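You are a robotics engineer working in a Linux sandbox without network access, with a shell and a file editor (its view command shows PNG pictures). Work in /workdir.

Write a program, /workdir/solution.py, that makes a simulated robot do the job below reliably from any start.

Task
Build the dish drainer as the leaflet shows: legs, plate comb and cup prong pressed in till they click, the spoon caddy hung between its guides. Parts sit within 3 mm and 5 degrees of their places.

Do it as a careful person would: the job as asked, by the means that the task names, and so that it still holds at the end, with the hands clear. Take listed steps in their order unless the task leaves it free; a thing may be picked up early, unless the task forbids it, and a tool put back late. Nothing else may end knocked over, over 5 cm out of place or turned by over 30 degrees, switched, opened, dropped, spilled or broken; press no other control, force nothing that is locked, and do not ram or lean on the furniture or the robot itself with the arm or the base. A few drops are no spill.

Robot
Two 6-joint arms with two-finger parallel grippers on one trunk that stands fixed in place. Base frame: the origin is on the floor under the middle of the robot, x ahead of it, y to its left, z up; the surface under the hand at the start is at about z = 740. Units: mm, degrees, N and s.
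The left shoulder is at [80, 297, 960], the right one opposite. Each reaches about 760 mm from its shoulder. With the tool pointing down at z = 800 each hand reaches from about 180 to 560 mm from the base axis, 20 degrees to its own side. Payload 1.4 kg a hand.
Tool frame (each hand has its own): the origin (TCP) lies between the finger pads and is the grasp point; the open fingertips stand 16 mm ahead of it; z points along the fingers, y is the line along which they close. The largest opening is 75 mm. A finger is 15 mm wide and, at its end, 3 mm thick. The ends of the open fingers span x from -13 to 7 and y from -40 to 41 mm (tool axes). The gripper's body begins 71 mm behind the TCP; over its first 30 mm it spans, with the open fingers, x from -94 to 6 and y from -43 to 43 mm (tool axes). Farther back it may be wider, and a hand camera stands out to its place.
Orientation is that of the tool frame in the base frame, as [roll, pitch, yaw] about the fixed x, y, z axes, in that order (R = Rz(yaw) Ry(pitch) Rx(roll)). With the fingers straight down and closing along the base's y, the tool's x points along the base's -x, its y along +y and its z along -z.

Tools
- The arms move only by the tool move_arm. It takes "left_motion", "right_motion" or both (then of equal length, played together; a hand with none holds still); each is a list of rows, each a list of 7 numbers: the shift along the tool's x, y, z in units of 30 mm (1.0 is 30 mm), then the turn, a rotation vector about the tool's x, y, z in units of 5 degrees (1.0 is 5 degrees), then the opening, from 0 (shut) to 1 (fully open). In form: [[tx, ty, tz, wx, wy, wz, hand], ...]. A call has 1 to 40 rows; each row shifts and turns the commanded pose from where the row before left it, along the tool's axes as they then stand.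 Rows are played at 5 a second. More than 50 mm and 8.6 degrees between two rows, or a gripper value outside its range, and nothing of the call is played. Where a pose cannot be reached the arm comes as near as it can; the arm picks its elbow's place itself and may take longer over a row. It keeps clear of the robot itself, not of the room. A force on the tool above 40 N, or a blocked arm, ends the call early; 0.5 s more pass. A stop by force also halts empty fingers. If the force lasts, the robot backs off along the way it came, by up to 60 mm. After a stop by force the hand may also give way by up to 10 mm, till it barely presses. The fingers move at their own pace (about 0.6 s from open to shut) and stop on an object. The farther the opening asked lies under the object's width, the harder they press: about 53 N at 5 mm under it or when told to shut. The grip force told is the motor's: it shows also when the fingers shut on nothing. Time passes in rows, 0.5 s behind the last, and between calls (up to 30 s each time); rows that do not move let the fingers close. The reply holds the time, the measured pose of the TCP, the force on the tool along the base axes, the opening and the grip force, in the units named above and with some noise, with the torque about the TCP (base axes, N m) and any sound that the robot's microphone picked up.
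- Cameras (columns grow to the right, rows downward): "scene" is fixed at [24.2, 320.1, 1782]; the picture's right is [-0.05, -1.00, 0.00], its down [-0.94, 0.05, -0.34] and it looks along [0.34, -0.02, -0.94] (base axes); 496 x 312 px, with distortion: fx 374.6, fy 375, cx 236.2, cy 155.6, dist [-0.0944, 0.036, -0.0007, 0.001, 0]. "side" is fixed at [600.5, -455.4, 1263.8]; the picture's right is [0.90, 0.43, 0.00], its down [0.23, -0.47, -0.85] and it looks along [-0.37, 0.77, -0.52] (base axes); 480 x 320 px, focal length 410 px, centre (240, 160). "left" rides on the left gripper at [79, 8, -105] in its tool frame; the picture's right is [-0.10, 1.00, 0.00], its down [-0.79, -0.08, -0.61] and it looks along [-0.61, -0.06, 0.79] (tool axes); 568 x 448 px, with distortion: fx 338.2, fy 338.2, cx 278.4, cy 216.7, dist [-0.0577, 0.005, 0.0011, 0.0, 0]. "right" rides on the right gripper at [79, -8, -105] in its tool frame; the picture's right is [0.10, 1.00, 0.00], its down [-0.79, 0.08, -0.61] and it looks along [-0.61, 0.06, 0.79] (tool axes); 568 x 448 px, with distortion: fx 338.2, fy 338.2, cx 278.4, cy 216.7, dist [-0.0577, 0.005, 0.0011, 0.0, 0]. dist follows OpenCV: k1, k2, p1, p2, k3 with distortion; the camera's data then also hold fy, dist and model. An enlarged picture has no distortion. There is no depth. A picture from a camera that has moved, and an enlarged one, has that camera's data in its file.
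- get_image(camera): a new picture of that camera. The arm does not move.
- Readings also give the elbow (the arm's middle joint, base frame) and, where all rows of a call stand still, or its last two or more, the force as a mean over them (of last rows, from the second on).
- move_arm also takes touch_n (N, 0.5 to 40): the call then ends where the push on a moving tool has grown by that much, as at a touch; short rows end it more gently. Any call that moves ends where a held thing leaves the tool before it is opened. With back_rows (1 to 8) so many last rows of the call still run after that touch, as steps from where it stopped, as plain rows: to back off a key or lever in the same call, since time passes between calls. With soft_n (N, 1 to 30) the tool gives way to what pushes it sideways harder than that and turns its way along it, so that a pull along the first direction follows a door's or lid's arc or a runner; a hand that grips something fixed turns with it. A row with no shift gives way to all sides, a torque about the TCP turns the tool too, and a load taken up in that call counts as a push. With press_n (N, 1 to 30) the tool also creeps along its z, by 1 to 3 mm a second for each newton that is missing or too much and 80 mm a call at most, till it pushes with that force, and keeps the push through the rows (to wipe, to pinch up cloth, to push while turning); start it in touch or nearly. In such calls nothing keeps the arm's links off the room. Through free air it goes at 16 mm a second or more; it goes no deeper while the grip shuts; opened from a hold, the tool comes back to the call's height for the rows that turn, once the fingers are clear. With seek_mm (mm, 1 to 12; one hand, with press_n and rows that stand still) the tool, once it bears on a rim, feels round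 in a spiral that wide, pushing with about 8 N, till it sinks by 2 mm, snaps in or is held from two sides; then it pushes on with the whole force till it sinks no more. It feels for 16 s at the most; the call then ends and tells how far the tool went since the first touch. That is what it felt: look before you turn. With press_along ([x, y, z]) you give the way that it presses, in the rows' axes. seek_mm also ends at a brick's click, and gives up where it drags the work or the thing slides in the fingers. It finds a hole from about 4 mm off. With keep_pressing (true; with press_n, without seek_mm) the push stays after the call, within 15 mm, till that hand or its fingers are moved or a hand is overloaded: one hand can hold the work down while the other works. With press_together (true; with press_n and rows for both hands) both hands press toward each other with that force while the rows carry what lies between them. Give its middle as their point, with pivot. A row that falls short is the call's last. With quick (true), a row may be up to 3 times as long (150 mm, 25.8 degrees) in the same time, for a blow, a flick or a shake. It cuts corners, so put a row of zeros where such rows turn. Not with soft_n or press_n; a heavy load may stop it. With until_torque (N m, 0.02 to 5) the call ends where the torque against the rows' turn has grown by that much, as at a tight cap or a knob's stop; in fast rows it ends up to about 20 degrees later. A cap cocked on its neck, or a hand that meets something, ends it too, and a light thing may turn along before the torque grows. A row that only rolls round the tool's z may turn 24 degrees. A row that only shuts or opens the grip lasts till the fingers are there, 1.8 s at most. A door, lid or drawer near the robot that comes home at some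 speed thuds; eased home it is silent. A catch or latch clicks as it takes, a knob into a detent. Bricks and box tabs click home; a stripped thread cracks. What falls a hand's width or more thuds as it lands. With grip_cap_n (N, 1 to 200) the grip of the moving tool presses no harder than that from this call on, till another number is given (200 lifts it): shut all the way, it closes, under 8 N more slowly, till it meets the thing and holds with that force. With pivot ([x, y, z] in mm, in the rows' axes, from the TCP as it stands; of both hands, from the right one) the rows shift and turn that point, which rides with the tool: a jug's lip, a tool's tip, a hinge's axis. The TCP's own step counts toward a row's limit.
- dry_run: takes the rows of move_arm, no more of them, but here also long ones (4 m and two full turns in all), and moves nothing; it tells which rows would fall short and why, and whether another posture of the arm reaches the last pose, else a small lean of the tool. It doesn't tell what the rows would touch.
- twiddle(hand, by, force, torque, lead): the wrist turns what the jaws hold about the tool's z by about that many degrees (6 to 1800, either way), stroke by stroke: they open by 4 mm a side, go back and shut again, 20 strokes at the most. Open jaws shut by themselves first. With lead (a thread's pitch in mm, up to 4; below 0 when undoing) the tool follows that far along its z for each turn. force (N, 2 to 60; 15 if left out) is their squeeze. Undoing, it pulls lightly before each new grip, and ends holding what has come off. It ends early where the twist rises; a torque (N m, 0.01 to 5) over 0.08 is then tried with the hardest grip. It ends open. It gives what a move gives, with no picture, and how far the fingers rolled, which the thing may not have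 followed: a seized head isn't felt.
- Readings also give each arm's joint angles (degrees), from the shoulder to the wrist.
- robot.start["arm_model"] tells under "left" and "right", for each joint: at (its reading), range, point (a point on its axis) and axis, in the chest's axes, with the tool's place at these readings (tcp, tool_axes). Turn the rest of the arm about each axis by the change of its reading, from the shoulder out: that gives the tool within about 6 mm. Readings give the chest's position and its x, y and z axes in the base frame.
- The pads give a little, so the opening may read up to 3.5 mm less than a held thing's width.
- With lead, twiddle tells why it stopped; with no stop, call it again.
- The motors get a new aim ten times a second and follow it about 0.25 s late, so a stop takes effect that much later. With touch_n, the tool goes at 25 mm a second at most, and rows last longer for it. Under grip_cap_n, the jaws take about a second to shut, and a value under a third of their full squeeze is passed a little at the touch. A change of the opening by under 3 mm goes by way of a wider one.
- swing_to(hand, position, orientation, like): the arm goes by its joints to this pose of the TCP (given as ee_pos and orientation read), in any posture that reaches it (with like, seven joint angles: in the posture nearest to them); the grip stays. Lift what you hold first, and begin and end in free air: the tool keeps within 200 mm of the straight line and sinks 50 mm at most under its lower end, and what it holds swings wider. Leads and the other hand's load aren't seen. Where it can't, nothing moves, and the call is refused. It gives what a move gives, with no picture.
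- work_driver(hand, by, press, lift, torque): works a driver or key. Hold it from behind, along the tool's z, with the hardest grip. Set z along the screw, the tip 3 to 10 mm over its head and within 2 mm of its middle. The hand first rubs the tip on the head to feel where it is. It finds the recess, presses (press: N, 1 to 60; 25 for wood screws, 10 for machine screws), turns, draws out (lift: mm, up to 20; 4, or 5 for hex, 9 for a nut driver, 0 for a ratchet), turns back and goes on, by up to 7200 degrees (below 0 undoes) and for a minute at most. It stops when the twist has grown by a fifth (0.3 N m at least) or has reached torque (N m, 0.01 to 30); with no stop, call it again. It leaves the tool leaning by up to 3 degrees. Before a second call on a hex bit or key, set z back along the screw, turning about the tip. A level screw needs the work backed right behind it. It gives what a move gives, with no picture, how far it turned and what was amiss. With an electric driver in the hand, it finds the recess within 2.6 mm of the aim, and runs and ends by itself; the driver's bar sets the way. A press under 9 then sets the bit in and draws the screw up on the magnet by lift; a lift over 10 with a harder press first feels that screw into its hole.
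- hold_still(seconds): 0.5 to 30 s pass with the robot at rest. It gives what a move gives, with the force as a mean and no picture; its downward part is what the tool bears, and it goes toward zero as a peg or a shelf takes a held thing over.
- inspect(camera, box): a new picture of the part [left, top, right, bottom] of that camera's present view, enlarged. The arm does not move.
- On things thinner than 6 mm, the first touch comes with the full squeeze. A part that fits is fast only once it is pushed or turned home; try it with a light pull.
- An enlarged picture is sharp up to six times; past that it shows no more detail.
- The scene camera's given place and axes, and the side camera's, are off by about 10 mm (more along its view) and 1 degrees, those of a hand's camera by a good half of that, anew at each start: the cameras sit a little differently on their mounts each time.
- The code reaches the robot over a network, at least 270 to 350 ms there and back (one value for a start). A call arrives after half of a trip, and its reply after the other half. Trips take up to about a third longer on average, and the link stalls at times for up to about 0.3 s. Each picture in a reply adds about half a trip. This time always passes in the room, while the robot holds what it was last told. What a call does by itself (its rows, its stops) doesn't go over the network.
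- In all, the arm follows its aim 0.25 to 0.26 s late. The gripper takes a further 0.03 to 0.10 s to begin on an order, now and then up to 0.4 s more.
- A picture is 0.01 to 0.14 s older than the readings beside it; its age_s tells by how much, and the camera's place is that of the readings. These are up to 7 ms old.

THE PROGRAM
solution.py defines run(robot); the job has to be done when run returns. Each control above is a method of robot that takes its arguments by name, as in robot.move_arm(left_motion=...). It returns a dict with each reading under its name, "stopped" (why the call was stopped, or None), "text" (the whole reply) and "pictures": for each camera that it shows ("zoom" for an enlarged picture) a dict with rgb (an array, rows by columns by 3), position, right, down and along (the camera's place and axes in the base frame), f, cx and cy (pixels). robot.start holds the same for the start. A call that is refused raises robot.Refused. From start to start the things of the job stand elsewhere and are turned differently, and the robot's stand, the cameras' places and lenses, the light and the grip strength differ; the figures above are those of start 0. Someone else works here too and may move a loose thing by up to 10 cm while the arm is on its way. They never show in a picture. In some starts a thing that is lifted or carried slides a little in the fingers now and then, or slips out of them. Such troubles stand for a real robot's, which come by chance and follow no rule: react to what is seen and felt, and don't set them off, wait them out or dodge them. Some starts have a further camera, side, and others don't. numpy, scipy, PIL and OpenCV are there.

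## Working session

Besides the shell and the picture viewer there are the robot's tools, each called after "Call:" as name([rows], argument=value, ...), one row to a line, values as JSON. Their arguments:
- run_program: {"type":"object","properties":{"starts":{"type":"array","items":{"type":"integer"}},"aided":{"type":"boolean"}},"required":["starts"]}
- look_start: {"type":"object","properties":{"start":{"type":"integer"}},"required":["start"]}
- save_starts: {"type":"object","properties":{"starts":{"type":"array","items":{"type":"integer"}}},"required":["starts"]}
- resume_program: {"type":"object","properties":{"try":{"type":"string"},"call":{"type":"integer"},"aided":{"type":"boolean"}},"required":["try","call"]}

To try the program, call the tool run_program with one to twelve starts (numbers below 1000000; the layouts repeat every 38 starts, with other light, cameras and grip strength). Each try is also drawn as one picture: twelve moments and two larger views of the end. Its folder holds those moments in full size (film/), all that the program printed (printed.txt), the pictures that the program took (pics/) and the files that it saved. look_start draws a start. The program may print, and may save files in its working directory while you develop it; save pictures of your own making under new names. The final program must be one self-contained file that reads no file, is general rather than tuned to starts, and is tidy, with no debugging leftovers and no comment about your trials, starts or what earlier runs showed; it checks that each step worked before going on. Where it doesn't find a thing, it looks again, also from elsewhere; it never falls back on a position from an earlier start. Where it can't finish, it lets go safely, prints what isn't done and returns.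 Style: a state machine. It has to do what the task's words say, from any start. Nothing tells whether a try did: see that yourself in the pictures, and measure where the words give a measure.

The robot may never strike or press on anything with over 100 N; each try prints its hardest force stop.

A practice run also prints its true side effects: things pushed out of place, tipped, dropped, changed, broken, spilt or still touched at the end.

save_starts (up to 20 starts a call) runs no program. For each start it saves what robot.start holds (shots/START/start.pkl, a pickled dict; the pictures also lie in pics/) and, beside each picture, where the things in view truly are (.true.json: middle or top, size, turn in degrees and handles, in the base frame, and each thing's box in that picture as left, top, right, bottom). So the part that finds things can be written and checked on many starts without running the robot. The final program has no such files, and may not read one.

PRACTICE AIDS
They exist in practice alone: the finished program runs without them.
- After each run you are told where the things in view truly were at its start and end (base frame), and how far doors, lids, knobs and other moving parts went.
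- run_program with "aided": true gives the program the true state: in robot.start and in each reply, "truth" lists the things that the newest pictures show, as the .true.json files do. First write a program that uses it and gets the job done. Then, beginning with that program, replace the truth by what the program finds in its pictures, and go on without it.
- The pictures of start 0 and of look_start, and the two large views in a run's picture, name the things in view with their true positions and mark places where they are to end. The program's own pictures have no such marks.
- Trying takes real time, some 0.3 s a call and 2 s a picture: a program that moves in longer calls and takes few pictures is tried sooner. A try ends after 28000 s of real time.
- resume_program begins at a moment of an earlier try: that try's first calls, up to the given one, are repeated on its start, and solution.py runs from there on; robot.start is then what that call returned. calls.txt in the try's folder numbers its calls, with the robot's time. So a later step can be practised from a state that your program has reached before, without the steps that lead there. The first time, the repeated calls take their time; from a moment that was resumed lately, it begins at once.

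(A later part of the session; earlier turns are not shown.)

```bash
cd /workdir; cat src/f_arm.py src/d_parts.py
```

```text
# ----------------------------------------------------------------------------------------------------------- arms

class Setback(Exception):
    """A step didn't go as it should; the job looks again and goes on."""


class Arm(Frame):
    """One arm. As a frame it is the true tool, which differs from the readings by a shift of the base and, in each
    joint, an offset, sag under weight, backlash and a rest that changes with the posture."""

    STIFFNESS = np.array([1.2, 1.15, 1.4, 0.19, 0.19, 0.19])    # N m a degree
    FRICTION = np.array([0.2, 0.65, 0.5, 0.2, 0.27, 0.33])      # degrees that a moving joint trails its command
    TRIM = np.array([0.05, -0.15, -0.1, 0, 0, 0])               # and that a joint at rest does
    WOBBLE = np.array([0.1, 0.07, 0.07, 0.15, 0.15, 0.15])

    def __init__(self, belief, robot, hand):
        super().__init__(belief, None, None, np.r_[12, 12, 12, 1, 1, 1, 3.5, 3, 3, 0, 0.04, 0.06, 0.3, 0.3, 0,
                                                   0.07, 0.03, 0.03, 0.07, 0.07, 0.07, self.WOBBLE])
        self.robot, self.hand = robot, hand
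        self.errors = np.r_[np.zeros(9), 0, 0.05, 0.1, 0.6, 0.5, 0, -0.14, np.zeros(11)]
        self.held, self.sounds, self.camera, self.touchdown = None, '', None, None
        self.command = self.pose_in(robot.start)
        self.read(robot.start)
        self.opening = self.width

    def pose_in(self, reply):
        pose = shift(*reply[self.hand + '_ee_pos'])
        pose[:3, :3] = Rotation.from_euler('xyz', reply[self.hand + '_orientation'], degrees=True).as_matrix()
        return pose

    def read(self, reply):
        self.reply = reply
        self.read_pose = self.pose_in(reply)
        self.joints = solve_joints(self.hand, self.read_pose)
        if np.isnan(self.joints).any():
            angles, mirror = reply[self.hand + '_joint angles'], -SIDE[self.hand]
            self.joints = np.array([mirror * angles[0], angles[1], angles[3], angles[4],
                                    mirror * (90 - angles[5]), mirror * angles[6]])
        self.lag = np.nan_to_num(solve_joints(self.hand, self.command) - self.joints)
        self.width = reply[self.hand + '_grip_width']
        self.force = np.array(reply.get(self.hand + '_mean force') or reply[self.hand + '_contact_force'])
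        self.causes = self.error_causes(self.joints, self.lag)
        self.correct(0)

    def error_causes(self, joints, lag=0):
        rubbing = np.clip(lag, -self.FRICTION, self.FRICTION)
        load = weight_torques(self.hand, joints) - self.STIFFNESS * (lag - rubbing)
        return np.array([np.ones(6), load, rubbing / self.FRICTION, np.ones(6)])

    def joint_errors(self, causes):
        return (causes * self.errors[3:].reshape(4, 6)).sum(0)

    def correct(self, errors):
        self.errors = self.errors + errors
        self.links = shift(*self.errors[:3]) @ link_frames(self.hand, self.joints + self.joint_errors(self.causes))
        self.local = self.links[-1]

    def twists(self):
        joints = np.transpose([adjoint(link)[:, 3 + axis] for link, axis in zip(self.links, JOINT_AXES)])
        return np.hstack([np.eye(6, 3)] + [joints * cause for cause in self.causes])

    def bodies(self, camera):
        """The pieces of the arm, with their poses, that can get into a camera's view."""
        links = [] if camera is self.camera else [(body, self.links[link]) for link, body in LINK_BODIES.items()]
        return [(gripper_body(round(self.width), camera is not self.camera), self.pose())] + links

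    def joints_for(self, poses):
        """The readings at which the true tool has this pose; for an array of poses, nearly so."""
        true = solve_joints(self.hand, shift(*-self.errors[:3]) @ poses)
        near = true - self.joint_errors(self.error_causes(np.array([0, 70, 70, 20, 0, 0])))
        return near if true.ndim > 1 else true - self.joint_errors(self.error_causes(near))

    def joints_near(self, pose):
        """The same for one pose, which is drawn in where the arm would be too straight."""
        inward = (arm_base(self.hand) - pose[:3, 3]) * (1, 1, 0)
        for way in range(0, 80, 2):
            joints = self.joints_for(shift(*way * inward / norm(inward)) @ pose)
            if joints[2] > LEAST_ELBOW:
                return joints
        raise Setback(f'the {self.hand} arm is too short')

    def take(self, reply):
        before = self.joints
        self.read(reply)
        kept = 0.98 * np.exp(-norm(self.joints - before) / 40)
        slot = slice(self.slot.stop - 6, self.slot.stop)
        fresh = np.diag((1 - kept ** 2) * self.WOBBLE ** 2)
        self.belief.restate(slot, kept * np.eye(len(self.belief.cov))[slot], fresh)
        self.correct(np.r_[np.zeros(21), (kept - 1) * self.errors[-6:]])
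        self.sounds += str(reply.get('heard') or '')

    def play(self, path):
        """Commands these joint angles, a row for each, or more where the step is too long for one."""
        rows, poses = [], [self.command]
        for joints in path:
            if np.isnan(joints).any():
                raise Setback(f'the {self.hand} arm is too short')
            start = poses[-1]
            move = to_move(inv(start) @ tool_pose(self.hand, np.clip(joints + self.TRIM, JOINT_LOW, JOINT_HIGH)))
            count = int(max(norm(move[:3]) / 48, norm(move[3:]) / 8.3)) + 1
            for k in range(count):
                poses.append(start @ from_move(move * (k + 1) / count))
                step = to_move(inv(poses[-2]) @ poses[-1])
                rows.append([*(step[:3] / 30).tolist(), *(step[3:] / 5).tolist(), min(self.opening / 75, 1.0)])
        for first in range(0, len(rows), 40):
            motion = {self.hand + '_motion': rows[first:first + 40]}
            if 'fall short' in self.robot.dry_run(**motion)['text']:
                raise Setback(f'the {self.hand} arm cannot get there')
            reply = self.robot.move_arm(**motion)
            self.command = poses[min(first + 40, len(rows))]
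            self.take(reply)
            if reply['stopped']:
                self.stand_still()
                raise Setback(reply['stopped'])

    def stand_still(self):
        """After a stop the commanded pose isn't known exactly; a swing to where the arm stands settles it."""
        self.command = self.read_pose
        position, orientation, like = (self.reply[f'{self.hand}_{name}']
                                       for name in ('ee_pos', 'orientation', 'joint angles'))
        self.take(self.robot.swing_to(hand=self.hand, position=position, orientation=orientation, like=like))

    def aim(self):
        """The joint angles that the arm is being told."""
        return self.joints + self.lag - self.TRIM

    def travel(self, waypoints, pace=1.0):
        """Goes through these joint angles, easing in and out."""
        waypoints = np.array([self.aim(), *waypoints])
        poses = [tool_pose(self.hand, joints) for joints in waypoints]
        moves = np.array([to_move(inv(a) @ b) for a, b in zip(poses, poses[1:])])
        rows = np.r_[0, np.cumsum(np.maximum(norm(moves[:, :3]) / 26, norm(moves[:, 3:]) / 5) + 1e-6)] / pace
        times = rows[-1] * np.sin(np.linspace(0, np.pi / 2, int(rows[-1]) + 3)[1:]) ** 2
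        self.play(np.transpose([np.interp(times, rows, column) for column in waypoints.T]))

    def line_to(self, pose, pace=0.5):
        """Moves the tool straight to the pose, leading each joint by what friction holds it back."""
        start = self.pose()
        move = to_move(inv(start) @ pose)
        path = np.array([self.joints_near(start @ from_move(move * share)) for share in np.linspace(0, 1, 7)[1:]])
        self.travel(path + np.clip((path - self.joints) / 0.4, -1, 1) * self.FRICTION, pace)

    def rise(self, height):
        self.line_to(shift(z=height) @ self.pose())

    def nudge(self, move, point):
        """Adds a small move, in the room's axes and about the point, to the command."""
        moved = shift(*point) @ from_move(move) @ shift(*-point) @ self.pose()
        step = self.joints_for(moved) - self.joints_for(self.pose())
        if self.joints[2] + step[2] < LEAST_ELBOW - 2.5:
            raise Setback(f'the {self.hand} arm is too short')
        self.play([self.aim() + step])

    def miss(self, goal, points):
        """The way from the tool's pose to the goal, for each of the points, which ride on the tool."""
        return apply(goal, points) - apply(self.pose(), points)

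    def lower(self, goal, points, tolerance=None):
        """Sinks to the goal in small steps; with a tolerance, it steers the points sideways to within that.
        False if something holds the tool up; `touchdown` is the pose to which it last sank."""
        self.touchdown, unanswered, waits, free_force = self.pose(), 0, 0, np.clip(self.force[2], -1, 2)
        for _ in range(40):
            misses = self.miss(goal, points)
            above, aside = -misses[:, 2].mean(), norm(misses[:, :2]).max()
            wait = tolerance is not None and aside > tolerance + max(above, 0) / 3 + waits / 10
            if above < 1 and not wait:
                return True
            move = np.zeros(6)
            if tolerance is not None:
                move = np.r_[0.55 * misses.mean(0), (0.25, 0.25, 0.5) * to_move(goal @ inv(self.pose()))[3:]]
            move[2] = -min(0.6 * above, 0 if wait else 3.5)
            self.nudge(move, apply(self.pose(), points).mean(0))
            sunk = max(above + self.miss(goal, points)[:, 2].mean(), 0)
            unanswered = max(unanswered - move[2] - 2.5 * sunk, 0)
            waits += wait
            if sunk > 0.5:
                self.touchdown = self.pose()
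            pushed_aside = tolerance is None and norm(self.miss(self.touchdown, points).mean(0)[:2]) > 3.5
            if unanswered > (1 if pushed_aside or self.force[2] > free_force + 4.5 else 8) or waits > 12:
                break
        return False

    def push(self, goal, point, force):
        """Bears down at the point, with the tool held at the goal sideways."""
        goal = shift(z=self.pose()[2, 3] - goal[2, 3]) @ goal
        joints = self.joints_for(goal) + joint_torques(self.links[:6], point, (0, 0, -force)) / self.STIFFNESS
        self.play([self.aim() + (joints - self.aim()) * share for share in (0.33, 0.67, 1, 1)])

    def set_opening(self, opening, rows=5):
        self.opening = opening
        self.play([self.aim()] * rows)
# ---------------------------------------------------------------------------------------------- the kit, the hands
# A part's frame is at the middle of its foot, z up.

QUADRANTS = ((1, 1), (-1, 1), (-1, -1), (1, -1))
POSTS = [(115 * a, 70 * b) for a, b in QUADRANTS]
SOCKETS = [shift(x, y, 8) for x, y in POSTS]                            # a leg's places on the pan
HOLDERS = [shift(30 * a - 50, 30 * b - 50, 6) for a, b in QUADRANTS]    # a leg's places on the tray
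BASKET_SEAT = shift(z=72)                                               # on the pan
BASKET_PLACES = {'comb': shift(-50, 0, 5), 'prong': shift(75, 0, 5), 'caddy': shift(60, -115.5, -14.5)}
FIN_PITCH = 22                                                          # of the comb

# How a part goes in. gates: the heights over its seat at which it must be in line. entered: the height under which
# it has gone in. feet: the points that must meet. wall: the side on which it slides down along a wall.
Fitting = namedtuple('Fitting', 'gates entered feet clicks wall', defaults=(False, np.zeros(2)))
FITTINGS = {'leg': Fitting([14], 9, [(0, 0, 0)], True),
            'basket': Fitting([13], 4, [(x, y, 0) for x, y in POSTS]),
            'comb': Fitting([9], 6, [(-33, 0, 0), (33, 0, 0)], True),
            'prong': Fitting([9], 7.2, [(0, 0, 0)], True),
            'caddy': Fitting([18, 6], 3.5, [(-20, 28, 60), (20, 28, 60)], False, np.array([0.0, 1.0]))}


def pan_shape():
    return Shape([rounded(142.5, 97.5, 15.5, 0, 18, rounded(139.8, 94.8, 13.5, 4, 18))]
                 + [tube(12.1, 6.3, 4, 22, x, y) for x, y in POSTS], 4)


def stand_shape():
    """The pan with its four legs."""
    legs = [Solid(apply(socket, solid.corners)) for socket in SOCKETS for solid in kind('leg').shape.solids[:2]]
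    return Shape(kind('pan').shape.solids + legs, 4)


def tray_shape():
    return Shape([rounded(135, 135, 17, 0, 10.6, rounded(132.4, 132.4, 15, 4, 10.6))]
                 + [lathe([(10.2, 4), (10.2, 20)], *holder[:2, 3]) for holder in HOLDERS], 5)


def basket_shape():
    solids = [box(-135, 135, -90, 90, *z, box(-131.5, 131.5, -86.5, 86.5, *z)) for z in ((45.8, 58), (0, 10.2))]
    solids.append(box(-131.5, 131.5, -26, 26, 0, 4.8))
    for k in (-1, 1):
        solids += [box(x - 5.6, x + 5.6, k * 90, k * 86.5, 10.2, 45.8) for x in np.linspace(-128.6, 128.6, 14)]
        solids += [box(k * 135, k * 131.5, y - 5.6, y + 5.6, 10.2, 45.8) for y in np.linspace(-80, 80, 9)]
    solids += [box(x - 5.3, x + 5.3, -86.5, 86.5, 0, 4.5) for x in range(-95, 96, 19)]
    solids += [tube(17, 5.6, 0, 12, x, y) for x, y in POSTS]
    solids += [lathe([(4, 4.8), (4, 11.5), (2.9, 14)], x, sides=12) for x in (-83, -17, 75)]
    solids += [box(x - 2.7, x + 2.7, -90, -86.5, 58, 64) for x in (36, 84)]
    return Shape(solids, 7)


def leg_shape():
    return Shape([lathe(profile, sides=40) for profile in (
        [(9.55, 14), (9.55, 64)], [(5, 64), (5, 74.3), (3.1, 77)], [(5, 0), (6, 2), (6, 14)])], 2.5)


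def comb_shape():
    fin = [(19.9, 4.6)] + [(7.9 + 12 * np.cos(a), 43 + 12 * np.sin(a)) for a in np.linspace(0, np.pi / 2, 6)]
    return Shape([box(0, k * 60, -22, 22, 0, 4.6, lathe([(4.5, 0), (4.5, 4.6)], k * 33)) for k in (-1, 1)]
                 + [Solid([(x + a * 1.9, b * y, z) for y, z in fin for a, b in QUADRANTS])
                    for x in FIN_PITCH * np.arange(-2, 3)], 3)


def prong_shape():
    return Shape([lathe(profile, sides=40) for profile in (
        [(16, 0), (16, 11)], [(9.5, 11), (9.3, 45), (7, 82), (4, 87)])], 2.5)


def caddy_shape():
    return Shape([rounded(27.8, 24.8, 6.4, 0, 75, rounded(25.1, 22.3, 4.6, 3, 75)),
                  box(-20, 20, 23, 33, 72.5, 75), box(-20, 20, 30, 33, 54.4, 72.5)], 3)


def leaflet_shape():
    shape = Shape([Solid([(x, y, z) for x in (-210, 210) for y, z in ((-96, 0), (-94, 0), (94, 265), (96, 265))])], 8)
    shape.cloud = np.vstack([np.linspace((x, -95, 0), (x, 95, 265), 30) for x in range(-210, 211, 15)])
    return shape


Grasp = namedtuple('Grasp', 'pose width opening cost')   # the tool's pose in the part's frame
LEANS = (0, 10, 18, 25, 30, 35, 40, 45, 50, 55, 60)


def grasps_at(x, y, z, headings, width, opening, cost=0.0):
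    return [Grasp(pointing_down(x, y, z, heading, lean), width, opening,
                  cost + ((lean - 12) / 20) ** 2 + (lean / 42) ** 6) for heading in headings for lean in LEANS]


def tip_grasps(heights, headings, width, opening, back=0):
    """Grasps from all round for a part that lies, with the TCP held back from the part's axis."""
    return [Grasp(pointing_down(0, 0, z, heading, lean) @ shift(z=-back), width, opening, 4)
            for z in heights for heading in headings for lean in range(-180, 180, 10)]


def basket_grasps():
    """Pinches of the top rail; the nearer to the basket's middle, the less it tips."""
    places = [(x, k * 88.2, 0) for x in (0, -30, 30, -60, 60, -90) for k in (-1, 1) if (x, k) != (30, -1)]
    places += [(k * 133.2, y, 90) for y in (0, -40, 40) for k in (-1, 1)]
    return [grasp for x, y, heading in places for grasp in
            grasps_at(x, y, 49, (heading, heading + 180), 3.5, 30, abs(y if heading else x) / 25 + heading / 45)]


def caddy_grasps():
    grasps = grasps_at(0, -4, 65, (90, -90), 55, 75)
    for heading in (90, -90):
        grasps += sum((grasps_at(k * 26.4, -heading / 20, 67, (heading,), 2.5, 22, 1) for k in (-1, 1)), [])
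    return grasps + grasps_at(-5, -23.5, 67, (0,), 2.5, 22, 1.5) + grasps_at(5, -23.5, 67, (180,), 2.5, 22, 1.5)


# turns: those that leave the part the same. rests: the ways it can stand or lie, upright first.
# rescues: further grasps, for when the usual ones won't do.
Kind = namedtuple('Kind', 'name shape colour turns rests grasps rescues')

# Where the edges hardly tell how a thing is turned: the number of such turns, and the marks that do tell.
MARKS = {'basket': (2, 'teal', [(36, -88, 61), (84, -88, 61)]),
         'tray': (4, 'white', [holder[:3, 3] + (0, 0, 50) for holder in HOLDERS])}

# The turns after which a part looks much the same from afar.
LOOKALIKES = {'leg': [np.eye(4), shift(z=78) @ rot(1, 180)],
              'caddy': [flip @ rot(2, 90 * k) for flip in (np.eye(4), shift(z=75) @ rot(1, 180)) for k in range(4)]}


@lru_cache(None)
def kind(name):
    build, colour, symmetry, grasps, lying, rescues = {
        'pan': (pan_shape, 'grey', 2, [], [], []),
        'tray': (tray_shape, 'yellow', 1, [], [], []),
        'leaflet': (leaflet_shape, 'white', 1, [], [], []),
        'basket': (basket_shape, 'white', 1, basket_grasps(), [], []),
        'leg': (leg_shape, 'white', 24, grasps_at(0, 0, 46, (0,), 19, 42),
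                [rot(0, 90)], tip_grasps((22, 36, 50), (0,), 19, 26, 8)),
        'prong': (prong_shape, 'teal', 24, grasps_at(0, 0, 38, (0,), 19, 46) + grasps_at(0, 0, 54, (0,), 19, 46, 1),
                  [rot(0, 97)], tip_grasps((28, 44, 60), (0,), 19, 32, 6)),
        'comb': (comb_shape, 'teal', 2, grasps_at(0, 0, 47, (90,), 4, 15) + grasps_at(0, 0, 36, (0,), 40, 64),
                 [rot(0, 93), rot(0, 180)], tip_grasps((40,), (90,), 4, 15) + tip_grasps((8, 30), (0,), 42, 60)),
        'caddy': (caddy_shape, 'teal', 1, caddy_grasps(),
                  [rot(0, 90), rot(0, -82), rot(1, 90), rot(1, -90), rot(0, 180)],
                  tip_grasps((20, 50), (90, -90), 55, 72) + tip_grasps((25,), (0, 180), 50, 72)),
    }[name]
    turns = np.array([rot(2, 360 * k / symmetry) for k in range(symmetry)])
    shape = build()
    rescues = [grasp for grasp in rescues
               if gripper_body(grasp.width + 2).outside_by(apply(inv(grasp.pose), shape.cloud)).min() > 0]
    return Kind(name, shape, colour, turns, [np.eye(4)] + lying, grasps, rescues)


def resting(shape, rest, x, y, floor, yaw):
    """The pose of a shape that rests on a floor with its centre over (x, y)."""
    turned = rot(2, yaw) @ rest
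    return shift(*(x, y) - apply(turned, shape.centre)[:2], floor - apply(turned, shape.corners)[:, 2].min()) @ turned


def yaws_of(kind_, rest, step):
    """The turns about the vertical that make a difference to a thing that rests this way."""
    if kind_.name == 'leaflet':
        return np.arange(-135, -44, step)       # it faces its reader
    return np.arange(0, 360 / (len(kind_.turns) if abs(rest[2, 2]) > 0.99 else 1), step)


# Sections through a finger, from its tip: z, front x, back x, inner y, outer y.
FINGER = ((15.0, 4.4, -2.9, 0.1, 1.9), (14.8, 6.85, -6.4, 0.1, 2.1), (-9.8, 7.2, -26.4, 0.45, 6.2),
          (-18.7, 7.8, -34.5, 1.2, 8.3), (-36.7, 7.9, -49.3, 2, 16))
FINGER_ROOM = ((16, 7, -7, 0, 3), (-20, 8, -36, 0, 10), (-38, 8, -58, 0, 20), (-57, 8, -94, 0, 33))


def finger_solids(sections, width):
    return [Solid([(x, k * (width / 2 + y), z) for z, *spans in pair for x in spans[:2] for y in spans[2:]])
            for k in (-1, 1) for pair in zip(sections, sections[1:])]


@lru_cache(None)
def gripper_body(width, with_camera=True):
    """All that rides on the wrist: the fingers, their racks, the motor, and the camera on its rod."""
    rack = max(width / 2 + 33, 80 - width / 2)
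    solids = finger_solids(FINGER_ROOM, width) + [box(-94, 6, -rack, rack, -72, -57), box(-94, 6, -43, 43, -100, -71),
                                                  lathe([(34, -100), (34, -200)], -44, sides=8)]
    return Body(solids + with_camera * [box(-10, 80, -12, 12, -140, -105), box(74, 102, -22, 22, -134, -102)])


LINK_BODIES = {1: Body([box(-35, 35, -42, 42, -35, 300)]),
               2: Body([box(-35, 90, -36, 36, -35, 95), box(90, 278, -34, 34, 27, 93)]),
               3: Body([box(-33, 112, -35, 35, -35, 90)])}

# What the robot keeps its hands from: its base plate and the arms' feet.
TRUNK = Body([box(-60, 176, -440, 440, 843, 862)]
             + [lathe([(60, 862), (60, 1030)], *arm_base(hand)[:2]) for hand in SIDE])
```

```bash
cd /workdir; cat src/i_plan.py; cat dev/dbg.py dev/mv.py; cat dev/lg.py
```

```text
# ------------------------------------------------------------------------------------------------------- planning

HOVER = 90.0    # how far over a grasp or a place the hand comes and goes

# One carry: the arm, its grasp on the part as it now stands, and where the part goes, on which support.
Carry = namedtuple('Carry', 'cost arm grasp support seat final')


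def strain(joints, margin=3):
    """How awkward a posture is; infinite where the arm can't take it with so many degrees to spare."""
    _, _, elbow, pitch, bend, roll = np.moveaxis(joints, -1, 0)
    possible = ((joints > JOINT_LOW + margin) & (joints < JOINT_HIGH - margin)).all(-1) & (elbow > LEAST_ELBOW + margin)
    cost = ((np.maximum(55 - elbow, 0) / 15) ** 2 + (np.maximum(pitch - 72, 0) / 10) ** 2
            + (bend / 30) ** 2 + (roll / 80) ** 2)
    return np.where(possible, cost, np.inf)


def much_alike(poses, pose):
    return norm((poses - pose) * (50, 50, 50, 1)).max(-1) < 11


def clearance(body, pose, cloud):
    """How far a body at this pose stays from the points and from the table."""
    points = apply(inv(pose), cloud)
    points = points[body.bounds.outside_by(points) < 40]
    return body.outside_by(points).min(initial=min(40, apply(pose, body.corners)[:, 2].min() - TABLE))


def trunk_gap(hand, joints, opening, lifts=(0,)):
    """How far the gripper stays from the robot's trunk at these readings, and when lifted by so much from there."""
    corners = apply(tool_pose(hand, joints), gripper_body(opening).corners)
    return TRUNK.outside_by(np.vstack([corners + (0, 0, lift) for lift in lifts])).min() - 10


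class GraspCosts:
    """For each arm, pose of a part and grasp, the cost of having the hand there. Until an entry is checked for
    collisions it is only a lower bound."""

    def __init__(self, arms, part, poses, grasps, cloud):
        self.arms, self.part, self.poses, self.grasps, self.cloud = arms, part, np.array(poses), grasps, cloud
        self.holds = part.kind.turns @ np.array([grasp.pose for grasp in grasps])[:, None]
        batches = (self.poses[k:k + 50, None, None] @ self.holds for k in range(0, len(poses), 50))
        self.options = np.hstack([[self.effort(arm, tools) for arm in arms] for tools in batches])
        for k, grasp in enumerate(grasps):
            upward = (self.poses[:, None] @ self.holds[k])[..., 2, :]
            lowest = (upward[..., :3] @ gripper_body(grasp.opening).corners.T).min(-1) + upward[..., 3]
            self.options[:, :, k] += np.where(lowest > TABLE, grasp.cost / 2, np.inf)
        self.costs, self.checked = self.options.min(-1), set()

    def effort(self, arm, tools):
        """The strain at these tool poses and above them. A hold that has failed costs more, most of all for the place
        that it was meant for. A grasp yet to be made may turn out differently, so it needs more to spare."""
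        margin, lift = (1, 40) if len(self.grasps) == 1 else (3, 60)
        cost = strain(arm.joints_for(tools), margin) + 0.2 * strain(arm.joints_for(shift(z=lift) @ tools), margin)
        return cost + sum(2 * much_alike(self.holds, carry.grasp.pose)
                          + 4 * much_alike(tools, pose_on(carry.support, carry.seat) @ carry.grasp.pose)
                          for carry in self.part.failed_carries if carry.arm is arm)

    def turn(self, entry):
        return self.options[entry].argmin()

    def holds_up(self, entry):
        """Makes the cost of an entry (arm, pose, grasp) exact; False if that raised it notably."""
        before, arm, pose = self.costs[entry], self.arms[entry[0]], self.poses[entry[1]]
        cloud = np.vstack([self.cloud, apply(pose, self.part.shape.cloud)])
        while (option := (*entry, self.turn(entry))) not in self.checked and np.isfinite(self.options[option]):
            self.checked.add(option)
            self.options[option] += self.tightness(arm, pose @ self.holds[option[2:]], self.grasps[entry[2]], cloud)
        self.costs[entry] = self.options[entry].min()
        return self.costs[entry] <= 1.2 * before

    def tightness(self, arm, tool, grasp, cloud):
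        """The cost of having little room; that includes the room that the command needs for pressing."""
        joints = arm.joints_for(tool)
        gap = np.min([clearance(gripper_body(grasp.opening), tool, cloud),
                      trunk_gap(arm.hand, joints, grasp.opening, np.arange(-20, HOVER + 1, 10))])
        if not gap > 0.5:
            return np.inf
        bend = joint_torques(link_frames(arm.hand, joints)[:6], tool[:3, 3], (0, 0, -1)) / arm.STIFFNESS
        cramped = FITTINGS[self.part.name].clicks and sum(trunk_gap(arm.hand, joints + force * bend, grasp.opening) < 0
                                                          for force in (5, 10, 15, 20))
        return (max(7 - gap, 0) / 2.5) ** 2 + 4 * cramped

    def grasp(self, entry):
        return self.grasps[entry[2]]._replace(pose=self.holds[entry[2], self.turn(entry)])


class Planner:
    RELAY = 8.0     # the cost of putting a part down on the way
    CELL = 2        # mm in the map of the table

    def __init__(self, scene):
        self.scene = scene
        self.table = np.zeros(ground_grid(self.CELL).shape[:2], np.uint8)   # where there is known to be table

    def cloud(self, without=None):
        return np.vstack([np.zeros((0, 3))] + [apply(thing.pose(), thing.shape.cloud) for thing in self.scene.things
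                                               if thing.found and thing is not without])

    def cells(self, points):
        return (np.clip(points[..., :2], AREA[0], AREA[1] - self.CELL) - AREA[0]) / self.CELL

    def map_table(self, camera, view):
        """The table lies under and between the things, and goes on as far as the picture shows the same colour."""
        cloud, between = self.cloud(), np.zeros_like(self.table)
        cv2.fillConvexPoly(between, cv2.convexHull(self.cells(cloud[cloud[:, 2] < TABLE + 3]).astype(np.int32)), 1)
        points = apply(inv(camera.pose()), ground_grid(self.CELL) + (0, 0, TABLE))
        log = np.log(sample(view.smooth, view.project(points)) + 4)
        tint = cv2.blur(np.dstack([log[..., ::2] - log[..., 1:2], log[..., 1] / 5]), (3, 3))
        bare = (between > 0) & ~np.any([thing.covers(ground_grid(self.CELL)) for thing in self.scene.large], axis=0)
        alike = (norm(tint - np.median(tint[bare], axis=0)) < 0.11) & view.shows(points)
        _, regions = cv2.connectedComponents(cv2.morphologyEx(alike | between, cv2.MORPH_OPEN, np.ones((7, 7))))
        joined = np.uint8(regions == np.median(regions[between > 0]))
        whole = cv2.morphologyEx(joined, cv2.MORPH_CLOSE, np.ones((25, 25)), borderValue=0)
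        self.table = cv2.erode(whole, np.ones((15, 15))) | between

    def over_table(self, point):
        return sample(self.table, self.cells(point[:2] + 50 * np.array(QUADRANTS))).all()

    def spots(self, part, rests, step=15, most=1200):
        """Free places (support, seat) on the table, the tray or the pan; those nearest to both arms."""
        free, grid = self.table.copy(), ground_grid(step).reshape(-1, 3)
        free[tuple(self.cells(self.cloud(part)).astype(int).T[::-1])] = 0
        room = cv2.distanceTransform(free, cv2.DIST_L2, 5) * self.CELL
        grid, poses = grid[sample(room, self.cells(grid)) > 12], []
        for rest in rests:
            for yaw in yaws_of(part.kind, rest, 30):
                pose = resting(part.shape, rest, 0, 0, TABLE, yaw)
                outline = np.unique(apply(pose, part.shape.cloud) * (1, 1, 0) // 4, axis=0) * 4 + 2
                fits = sample(room, self.cells(grid[:, None] + outline)).min(1) > 9
                poses += [shift(*point) @ pose for point in grid[fits]]
        poses.sort(key=lambda pose: sum(norm(pose[:3, 3] - arm_base(hand)) for hand in SIDE))
        places = []
        for pose in poses[:most]:
            support = next((thing for thing in (self.scene.tray, self.scene.pan) if thing.covers(pose[:3, 3])), None)
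            places.append((support, inv(support.pose()) @ shift(z=4) @ pose if support else pose))
        return places

    def stops(self, part):
        """The places where a part can be left standing; a leg needs a socket for that."""
        return self.scene.free_seats(part) if part.name == 'leg' else self.spots(part, part.kind.rests[:1])

    def costs(self, part, places, arms, grasps):
        return GraspCosts(arms, part, [pose_on(*place) for place in places], grasps, self.cloud(part))

    def surcharge(self, part, support, seat):
        """How awkward this place makes the later steps: by the way the basket faces, or by crowding other things."""
        scene = self.scene
        if part is scene.basket and support is scene.pan:
            return sum(min(self.costs(later, [(support, seat @ BASKET_PLACES[later.name])], scene.arms,
                                      later.kind.grasps).costs.min(), 40) for later in scene.inserts)
        corners = apply(pose_on(support, seat), part.shape.bounds.corners)
        gaps = [thing.shape.bounds.outside_by(apply(inv(thing.pose()), corners)).min()
                for thing in scene.things if thing.found and thing not in (part, scene.tray)]
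        return ((70 - min(gaps + [70])) / 12) ** 2

    def obstacle(self, part, goals):
        """The loose part without which there would be a way to one of the goals, or None."""
        ends = np.array([part.centre()] + [pose_on(*goal)[:3, 3] for goal in goals])
        others = [other for other in self.scene.parts if goals and other is not part and not other.fitted]
        for other in sorted(others, key=lambda other: norm(ends - other.centre()).min() - other.shape.radius)[:3]:
            other.found = False
            way, other.found = self.next_carry(part, goals), True
            if way:
                return other
        return None

    def next_carry(self, part, goals):
        """The first carry of the cheapest way to one of the goals, or None. It thinks of putting the part down on the
        way, and of rarer grasps, only where it sees no good way without."""
        grasps = part.kind.grasps
        best = self.cheapest(part, goals, [], grasps)
        if best is None or best.cost > 1.6 * self.RELAY:
            best = self.cheapest(part, goals, self.stops(part), grasps)
        if best is None:
            lying = self.spots(part, part.kind.rests[1:], 50, 250)
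            best = self.cheapest(part, goals, self.stops(part) + lying, grasps + part.kind.rescues)
        return best

    def cheapest(self, part, goals, stops, grasps):
        """Finds the cost still to go from each place, backward from the goals; then checks the best way for
        collisions, and does that over till the best way holds up."""
        arms, places = self.scene.arms, goals + stops
        table = self.costs(part, places, arms, grasps)
        if part.parent in arms:
            first_arms, pick = [part.parent], None
            width = round(part.parent.width)
            drop = self.costs(part, places, first_arms, [Grasp(inv(part.local), width, min(width + 14, 75), 0)])
        else:
            first_arms, pick, drop = arms, self.costs(part, [(None, part.pose())], arms, grasps), table
        ends = [self.surcharge(part, *goal) for goal in goals]
        ends = np.r_[ends - np.min(ends), np.full(len(stops), np.inf)]
        while True:
            to_go = [ends]
            for _ in range(3 * bool(stops)):
                onward = (table.costs + to_go[-1][:, None]).min(1, keepdims=True)
                to_go.append(np.where(np.isfinite(ends), ends, self.RELAY + (table.costs + onward).min((0, 2))))
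            total = drop.costs + to_go.pop()[:, None] + (pick.costs if pick else 0)
            entry = np.unravel_index(total.argmin(), total.shape)
            if np.isinf(total[entry]):
                return None
            pickup = entry[0], 0, entry[2]
            checks, place = [(drop, entry)] + [(pick, pickup)] * bool(pick), entry[1]
            while place >= len(goals):
                onward = table.costs[:, place:place + 1] + table.costs + to_go.pop()[:, None]
                arm, later, grasp = np.unravel_index(onward.argmin(), onward.shape)
                checks += [(table, (arm, place, grasp)), (table, (arm, later, grasp))]
                place = later
            if all([costs.holds_up(checked) for costs, checked in checks]):
                break
        support, seat = places[entry[1]]
        grasp = pick.grasp(pickup) if pick else drop.grasps[0]
        seat = seat @ drop.grasp(entry).pose @ inv(grasp.pose)
        return Carry(total[entry], first_arms[entry[0]], grasp, support, seat, entry[1] < len(goals))

    def route(self, arm, goal):
        """Joint angles to pass on the way to the goal, so that the hand and its load keep clear of the things."""
        cloud, start = self.cloud(arm.held), arm.joints
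        opening = round(max(arm.width, arm.opening))
        bodies = [(gripper_body(opening), np.eye(4))]
        if arm.held:
            bodies.append((Body([arm.held.shape.bounds]), arm.held.local))

        def gap_at(joints):
            tool = shift(*arm.errors[:3]) @ tool_pose(arm.hand, joints + arm.joint_errors(arm.causes))
            return min([clearance(body, tool @ local, cloud) for body, local in bodies]
                       + [trunk_gap(arm.hand, joints, opening) * 3 + 30])

        wanted, best = min(28, 0.8 * gap_at(start), 0.8 * gap_at(goal)), None
        for shoulder, elbow in ((0, 0), (5, 0), (10, 4), (16, 6), (20, 20), (28, 15), (35, 35)):
            lift = np.array([0, -shoulder, elbow, 0, 0, 0])
            corners = np.clip([start, start + lift, goal + lift, goal], JOINT_LOW + 1, JOINT_HIGH - 1)
            path = np.vstack([np.linspace(a, b, int(abs(b - a).max() / 3) + 2)[1:]
                              for a, b in zip(corners, corners[1:])])
            gap = min(map(gap_at, path))
            if best is None or gap > best[0] + 1:
                best = gap, path
            if gap >= wanted:
                break
        return best[1]
# ---- development wrapper: records calls, draws fits
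import pickle as _pk, os as _os, time as _time, traceback as _tb
np.set_printoptions(precision=1, suppress=True, linewidth=200)
def _pack(r):
    if not isinstance(r,dict) or not r.get('pictures'): return r
    return dict(r,pictures={k:dict(p,rgb=cv2.imencode('.png',p['rgb'])[1]) for k,p in r['pictures'].items()})
class Rec:
    def __init__(s, robot):
        s._r=robot; s.start=robot.start; s.Refused=robot.Refused; s.log=[]; s.truth=[]; s.t=0
    def __getattr__(s, name):
        f=getattr(s._r,name)
        def g(**k):
            if name=='dry_run':
                r=f(**k)
                if 'every row' not in r['text']: s.log.append((name,k,r));LOG('DRY',r['text'])
                return r
            if len(s.log)>1500: raise SystemError('too many calls')
            try: r=f(**k)
            except s.Refused as e: s.log.append((name,k,str(e))); LOG('REFUSED',name,e); raise
            s.log.append((name,k,_pack(r)));s.t=r.get('time',s.t)
            if 'pictures' not in r or not r['pictures']:
                x={a:b for a,b in r.items() if not a.startswith(('left','right','chest','stopped in','stops so')) and a not in('text','time','pictures','truth') and b}
                if x: LOG('  EXTRA',x)
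            else: s.truth=r.get('truth') or []
            return r
        return g
_REC=None; _LOG=[]; _OV={}; _SUM=[]; _J=[]
def LOG(*a): _LOG.append('[%d] '%len(_REC.log)+' '.join(str(round(x,2) if isinstance(x,float) else x) for x in a))
def _draw(S,camera,view,shape,pose,ok,bl,name):
    n=len(_REC.log)
    if _OV.get('v') is not view: _OV.update(v=view,im=cv2.resize(view.rgb,None,fx=2,fy=2,interpolation=cv2.INTER_CUBIC))
    im=_OV['im'];m=Match(view,shape,pose,bl)
    for q in ((m.pixels[m.weight>.1]+.5)*2-.5).round().astype(int): im[q[1]:q[1]+2,q[0]:q[0]+2]=(0,0,255) if ok else (255,0,0)
    cv2.imwrite('ov_%03d.jpg'%n,im[...,::-1],[1,88])
def _true(th):
    ts=[t for t in _REC.truth if t['name'].endswith(th.name)]
    return min(ts,key=lambda t:norm(t['centre']-th.centre())) if ts else None
def _terr(th):
    t=_true(th);return '' if t is None else apply(th.pose(),th.kind.shape.centre)-t['centre']
_obs=Scene.observe
def _observe(S,camera,view,thing,*a,**k):
    before=inv(camera.pose())@thing.pose();fits=[];f0=S.fit
    def fit(*a,**k):
        f=f0(*a,**k);fits.append(f);return f
    S.fit=fit
    try: r=_obs(S,camera,view,thing,*a,**k)
    finally: del S.fit
    if fits[0] is not None:
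        now=inv(camera.pose())@thing.pose()
        LOG('   see',camera.name,thing.name+'*'*isinstance(thing.parent,Arm),{True:'ok',False:'NO',None:'??'}[r],' '.join('%.2f/%d'%(f.score,f.amount) for f in fits if f),to_move(inv(before)@now),'T',_terr(thing))
        _draw(S,camera,view,thing.shape,now,r,S.blockers(camera,thing),thing.name)
    return r
Scene.observe=_observe
def _wrap(cls,name,pre=None,post=None):
    f=getattr(cls,name)
    def g(s,*a,**k):
        if pre: pre(s,*a,**k)
        r=f(s,*a,**k)
        if post: post(s,r,*a,**k)
        return r
    g.__name__=name;setattr(cls,name,g)
def _state(name):
    def pre(s):
        LOG('STATE',name,s.part and s.part.name,'t=%.0f'%_REC.t);_J[:]=[s]
        if name=='approach': _SUM.append(' %s:%s'%(s.part.name[:3],s.arm.hand[0]))
        if name in('set_down','recover'): _SUM.append({'set_down':'_','recover':'!'}[name])
        if name=='release': LOG('  height',s.height())
    _wrap(Job,name,pre)
for _n in 'survey search calibrate choose approach grip carry set_down seat press pull release recover finish examine lay_down make_room'.split():
    if hasattr(Job,_n): _state(_n)
_wrap(Job,'replan',post=lambda s,r,*a:LOG('NOPLAN') if not r else LOG('PLAN',s.part.name,s.arm.hand,s.plan.cost,'lean',180-tilt_of(s.plan.grasp.pose),s.plan.grasp.pose[:3,3],'w',s.plan.grasp.width,s.plan.final,pose_on(s.plan.support,s.plan.seat)[:3,3]))
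def _lowered(a,r,goal,points,tol=None):
    m=a.miss(goal,points);LOG('  lower',r,tol,'miss',m.mean(0),'max',norm(m[:,:2]).max(),'rot',to_move(goal@inv(a.pose()))[3:],'F',a.force,'h',_J[0].height() if a.held else '')
    if tol is None and a.held and _J[0].plan.final: _SUM.append('(%.0f)'%_J[0].height())
_wrap(Arm,'lower',post=_lowered)
_wrap(Arm,'nudge',pre=lambda a,m,p:setattr(a,'_p',a.pose()),post=lambda a,r,m,p:LOG('      nudge',m,'went',apply(a.pose()@inv(a._p),p)-p,'F',a.force))
_wrap(Arm,'push',post=lambda a,r,g,p,f:(LOG('  push',f,'miss',a.miss(g,(0,0,0)),'F',a.force,a.sounds),f>2 and 'snap' in a.sounds and _SUM[-1][0]!='*' and _SUM.append('*%d'%f)))
_wrap(Arm,'set_opening',post=lambda a,r,*x:LOG('  width',a.width,a.force))
_wrap(Finder,'rate',post=lambda s,r,c,v,th,g,f:r.worth>0 and LOG('   rate',c.name,th.name,r.worth))
_wrap(Finder,'find',post=lambda s,r,c,th:LOG('FIND',c.name,th.name,r,th.centre(),tilt_of(th.pose())))
_wrap(Finder,'rate_lookalikes',post=lambda s,r,c,th:LOG('LOOKALIKES',th.name,r))
_wrap(Scene,'sits_at',post=lambda S,r,p,su,se:p.parent is su and LOG('SITS',p.name,r,to_move(inv(pose_on(su,se)@shift(*p.shape.centre))@p.pose()@shift(*p.shape.centre))))
_wrap(Setback,'__init__',pre=lambda s,t:LOG('SETBACK',t))
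_lg=Finder.looks_gone
def _looks_gone(F,th):
    S=F.scene;fits=[];f0=S.fit
    S.fit=lambda *a:(fits.append((f0(*a),a[1])),fits[-1][0])[1]
    try: r=_lg(F,th)
    finally: del S.fit
    f=fits and fits[0][0]
    LOG('   GONE?',th.name,r,*['%.2f/%d'%(x.score,x.amount) for x,_ in fits if x])
    if r: _SUM.append('?'+th.name[:3]);_draw(S,S.overhead,fits[0][1],th.shape,f.pose,False,S.blockers(S.overhead,th),th.name)
    return r
Finder.looks_gone=_looks_gone
_run=run
def run(robot):
    global _REC
    _REC=Rec(robot);t=_time.time();c=_time.process_time()
    try: _run(_REC)
    except Exception: print(_tb.format_exc()[-900:]); LOG(_tb.format_exc())
    finally:
        open('log.txt','w').write('\n'.join(_LOG)+'\n')
        if not _os.environ.get('REPLAY'): _pk.dump(dict(start=robot.start,log=_REC.log),open('rec.pkl','wb'))
        print(''.join(_SUM),'| wall %.0f cpu %.0f'%(_time.time()-t,_time.process_time()-c))
# ---- harness: a thing's believed place is shifted while the arm is on its way, as if the thing had been moved
_go=Job.go;_MV={}
def _mgo(s,arm,pose):
    _go(s,arm,pose);S=s.scene
    st=next((l.split()[2] for l in _LOG[::-1] if ' STATE ' in l),'')
    rng=_MV.setdefault('r',np.random.default_rng(int(abs(S.robot.start['left_ee_pos'][1]*1000))))
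    if st in('approach','carry') and _MV.setdefault('n',0)<4 and rng.random()<.2:
        c=[t for t in S.inserts+[S.basket,S.pan,S.pan,s.part,s.part] if not t.fitted and not t.holder() and t.name!='leg']
        t=c[rng.integers(len(c))];a=np.radians(90*rng.integers(4)+rng.uniform(-4,4));r=rng.choice([15,22,42,70]);t.local=t.local@shift(r*np.cos(a),r*np.sin(a));_MV['n']+=1
        LOG('MOVED',t.name,r);_SUM.append('{%s %s %d}'%(st[:3],t.name[:3],r))
Job.go=_mgo
"""lg.py run from_call to_call [names regex] [n]  compact log"""
import sys,re,glob
d='/tmp/'+sys.argv[1] if sys.argv[1][:2]=='ev' else glob.glob('/workdir/runs/'+sys.argv[1])[0];a,b=int(sys.argv[2]),int(sys.argv[3]);nm=sys.argv[4] if len(sys.argv)>4 else 'XXX'
for l in open(d+'/log.txt'):
    m=re.match(r'\[(\d+)\]',l)
    if m and not a<=int(m[1])<=b: continue
    if ' nudge ' in l and 'n' not in sys.argv[5:]: continue
    if (' see ' in l or ' rate ' in l) and not re.search(nm,l): continue
    print(re.sub(r' +',' ',l.replace('[0. 0. 0. 0. 0. 0.]','').replace('[ ','[').replace(' ]',']')).rstrip()[:170])
```

```bash
cd /workdir; for s in 137 143 144; do echo == $s; cat runs/033_start$s/printed.txt | head -40; done; ls runs/033_start144 | head; wc -l runs/033_start144/log.txt
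```

```text
== 137
approach: the leg is not where it was
carry: the basket is not where it was
carry: the basket is not where it was
set_down: the caddy is not in the hand as it should be
survey: stopped in row 18 (right hand): the held thing left the tool; the commanded pose is now the measured one
approach: the fingers do not get down to the caddy
approach: the fingers do not get down to the caddy
approach: the fingers do not get down to the caddy
approach: the fingers do not get down to the caddy
approach: the fingers do not get down to the caddy
approach: the caddy is not where it was
approach: the fingers do not get down to the caddy
Not fitted: caddy
 leg:l(1)*12 leg:l{car cad 70}(1)*12?cad?cad leg:r?leg! leg:r(1)*12 leg:r(2)*12 bas:l(2) com:r(0)*4 pro:r(4)*12 cad:r{car pan 22}!?bas{car pan 22}?bas!?bas_!! cad:r_ cad:l! cad:l! cad:l! cad:l! cad:l! cad:l{app cad 22}!?cad cad:l! | wall 2059 cpu 161
== 143
approach: the caddy is not where it was
approach: the prong is not where it was
release: the caddy did not stay where it was put
approach: the fingers do not get down to the caddy
approach: the fingers do not get down to the caddy
approach: the fingers do not get down to the caddy
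approach: the fingers do not get down to the caddy
approach: the fingers do not get down to the caddy
approach: the fingers do not get down to the caddy
approach: the fingers do not get down to the caddy
approach: the fingers do not get down to the caddy
approach: the fingers do not get down to the caddy
Not fitted: caddy
 leg:l(0)*12 leg:l{app cad 15}!?cad leg:l{app pro 15}!?pro leg:r{car cad 70}(3)*12?cad?cad leg:l{car pro 70}(1)*12?pro?pro leg:r(2)*8 bas:l(-1) com:r(1)*4 pro:r(6)*8 cad:r(15)(-3)!?cad cad:r_ cad:r! cad:r! cad:r! cad:r! cad:r! cad:r! cad:r! cad:r! cad:r! | wall 1984 cpu 151
== 144
approach: the caddy is not where it was
carry: the prong is not where it was
approach: the caddy is not where it was
release: the caddy did not stay where it was put
release: the caddy did not stay where it was put
approach: the fingers do not get down to the caddy
approach: the fingers do not get down to the caddy
approach: the fingers do not get down to the caddy
approach: the fingers do not get down to the caddy
approach: the fingers do not get down to the caddy
approach: the fingers do not get down to the caddy
Not fitted: caddy
 leg:l(1)*12 leg:l(3)*12 leg:l{app cad 22}!?cad leg:l(1)*12 leg:r{app pan 22}{car pro 42}?pro!?pan?pro{car bas 70}(2)*8?bas?bas bas:l(8) com:l(0)*4 pro:r_ pro:l(5)*15 cad:l!?cad cad:r(14)(6)(15)(5)(14)(-3)!?cad cad:r_ cad:l(14)(-3)!?cad cad:l! cad:l! cad:l! cad:l! cad:l! cad:l! | wall 2368 cpu 172
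calls.txt
film
film.png
log.txt
ov_013.jpg
ov_015.jpg
ov_017.jpg
ov_019.jpg
ov_022.jpg
ov_024.jpg
1584 runs/033_start144/log.txt
```

```bash
cd /workdir/dev; grep -n "STATE\|SETBACK\|PLAN\|FIND\|LOOKAL" ../runs/033_start143/log.txt | awk -F'[][]' '$2>=480' | cut -c1-170 | head -70
```

```text
988:[491] STATE press prong t=831
992:[495] SETBACK stopped in row 4 (right hand): the arm was blocked; the commanded pose is now the measured one
994:[496] STATE release prong t=842
1001:[500] STATE choose prong t=849
1008:[504] PLAN caddy right 2.14 lean 30.0 [ 0. -4. 65.] w 55 True [489.2   8.6 797. ]
1009:[504] STATE approach caddy t=849
1026:[517] STATE grip caddy t=870
1031:[520] STATE carry caddy t=876
1032:[520] PLAN caddy right 1.09 lean 30.05 [-0.4 -7.5 65.6] w 55 True [489.7   9.1 797.1]
1040:[525] STATE seat caddy t=881
1104:[568] STATE release caddy t=941
1113:[572] SETBACK the caddy did not stay where it was put
1114:[572] STATE recover caddy t=950
1115:[572] STATE survey caddy t=950
1126:[579] FIND scene caddy True [495.5 -84.  783. ] 175.35
1127:[579] STATE search caddy t=959
1128:[579] STATE examine caddy t=959
1134:[582] LOOKALIKES caddy [61.5 34.2 41.9 43.3 33.5 25.7 23.6 20.8]
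1141:[585] LOOKALIKES caddy [57.7 35.9 63.1 30.8 30.3 21.  35.5 29.8]
1147:[588] LOOKALIKES caddy [57.1 28.6 51.7 42.3 23.2 26.6 32.2 15.8]
1149:[588] STATE choose caddy t=987
1152:[588] PLAN caddy right 30.38 lean 120.0 [ 0.  0. 25.] w 50 False [ 445.9 -172.5  771.8]
1153:[588] STATE approach caddy t=987
1177:[604] STATE grip caddy t=1014
1183:[607] STATE carry caddy t=1019
1184:[607] PLAN caddy right 25.43 lean 116.5 [-3.3  0.3 23.8] w 49 False [ 445.9 -172.5  771.8]
1190:[612] STATE set_down caddy t=1029
1203:[622] STATE release caddy t=1046
1209:[626] STATE choose caddy t=1053
1216:[630] PLAN caddy right 18.0 lean 45.0 [ -5.  -23.5  67. ] w 2.5 True [496.2  21.9 797.8]
1217:[630] STATE approach caddy t=1053
1229:[640] SETBACK the fingers do not get down to the caddy
1230:[640] STATE recover caddy t=1076
1231:[641] STATE survey caddy t=1079
1240:[646] STATE search caddy t=1085
1241:[646] STATE examine caddy t=1085
1242:[646] STATE choose caddy t=1085
1245:[646] PLAN caddy right 26.05 lean 45.0 [ -5.  -23.5  67. ] w 2.5 True [496.   21.9 797.8]
1246:[646] STATE approach caddy t=1085
1255:[653] SETBACK the fingers do not get down to the caddy
1256:[653] STATE recover caddy t=1101
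1257:[654] STATE survey caddy t=1104
1266:[659] STATE search caddy t=1110
1267:[659] STATE examine caddy t=1110
1268:[659] STATE choose caddy t=1110
1271:[659] PLAN caddy right 34.08 lean 45.0 [ -5.  -23.5  67. ] w 2.5 True [496.   21.9 797.8]
1272:[659] STATE approach caddy t=1110
1281:[666] SETBACK the fingers do not get down to the caddy
1282:[666] STATE recover caddy t=1127
1283:[667] STATE survey caddy t=1130
1292:[672] STATE search caddy t=1136
1293:[672] STATE examine caddy t=1136
1294:[672] STATE choose caddy t=1136
1297:[672] PLAN caddy right 38.74 lean 45.0 [ -5.  -23.5  67. ] w 2.5 True [496.1  21.9 797.8]
1298:[672] STATE approach caddy t=1136
1307:[679] SETBACK the fingers do not get down to the caddy
1308:[679] STATE recover caddy t=1153
1309:[680] STATE survey caddy t=1156
1318:[685] STATE search caddy t=1162
1319:[685] STATE examine caddy t=1162
1320:[685] STATE choose caddy t=1162
1323:[685] PLAN caddy right 43.16 lean 45.0 [ -5.  -23.5  67. ] w 2.5 False [362.1  -8.6 740. ]
1324:[685] STATE approach caddy t=1162
1333:[692] SETBACK the fingers do not get down to the caddy
1334:[692] STATE recover caddy t=1179
1335:[693] STATE survey caddy t=1183
1344:[698] STATE search caddy t=1188
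1345:[698] STATE examine caddy t=1188
1346:[698] STATE choose caddy t=1188
1349:[698] PLAN caddy right 47.2 lean 45.0 [ -5.  -23.5  67. ] w 2.5 False [332.1 -23.6 740. ]
```

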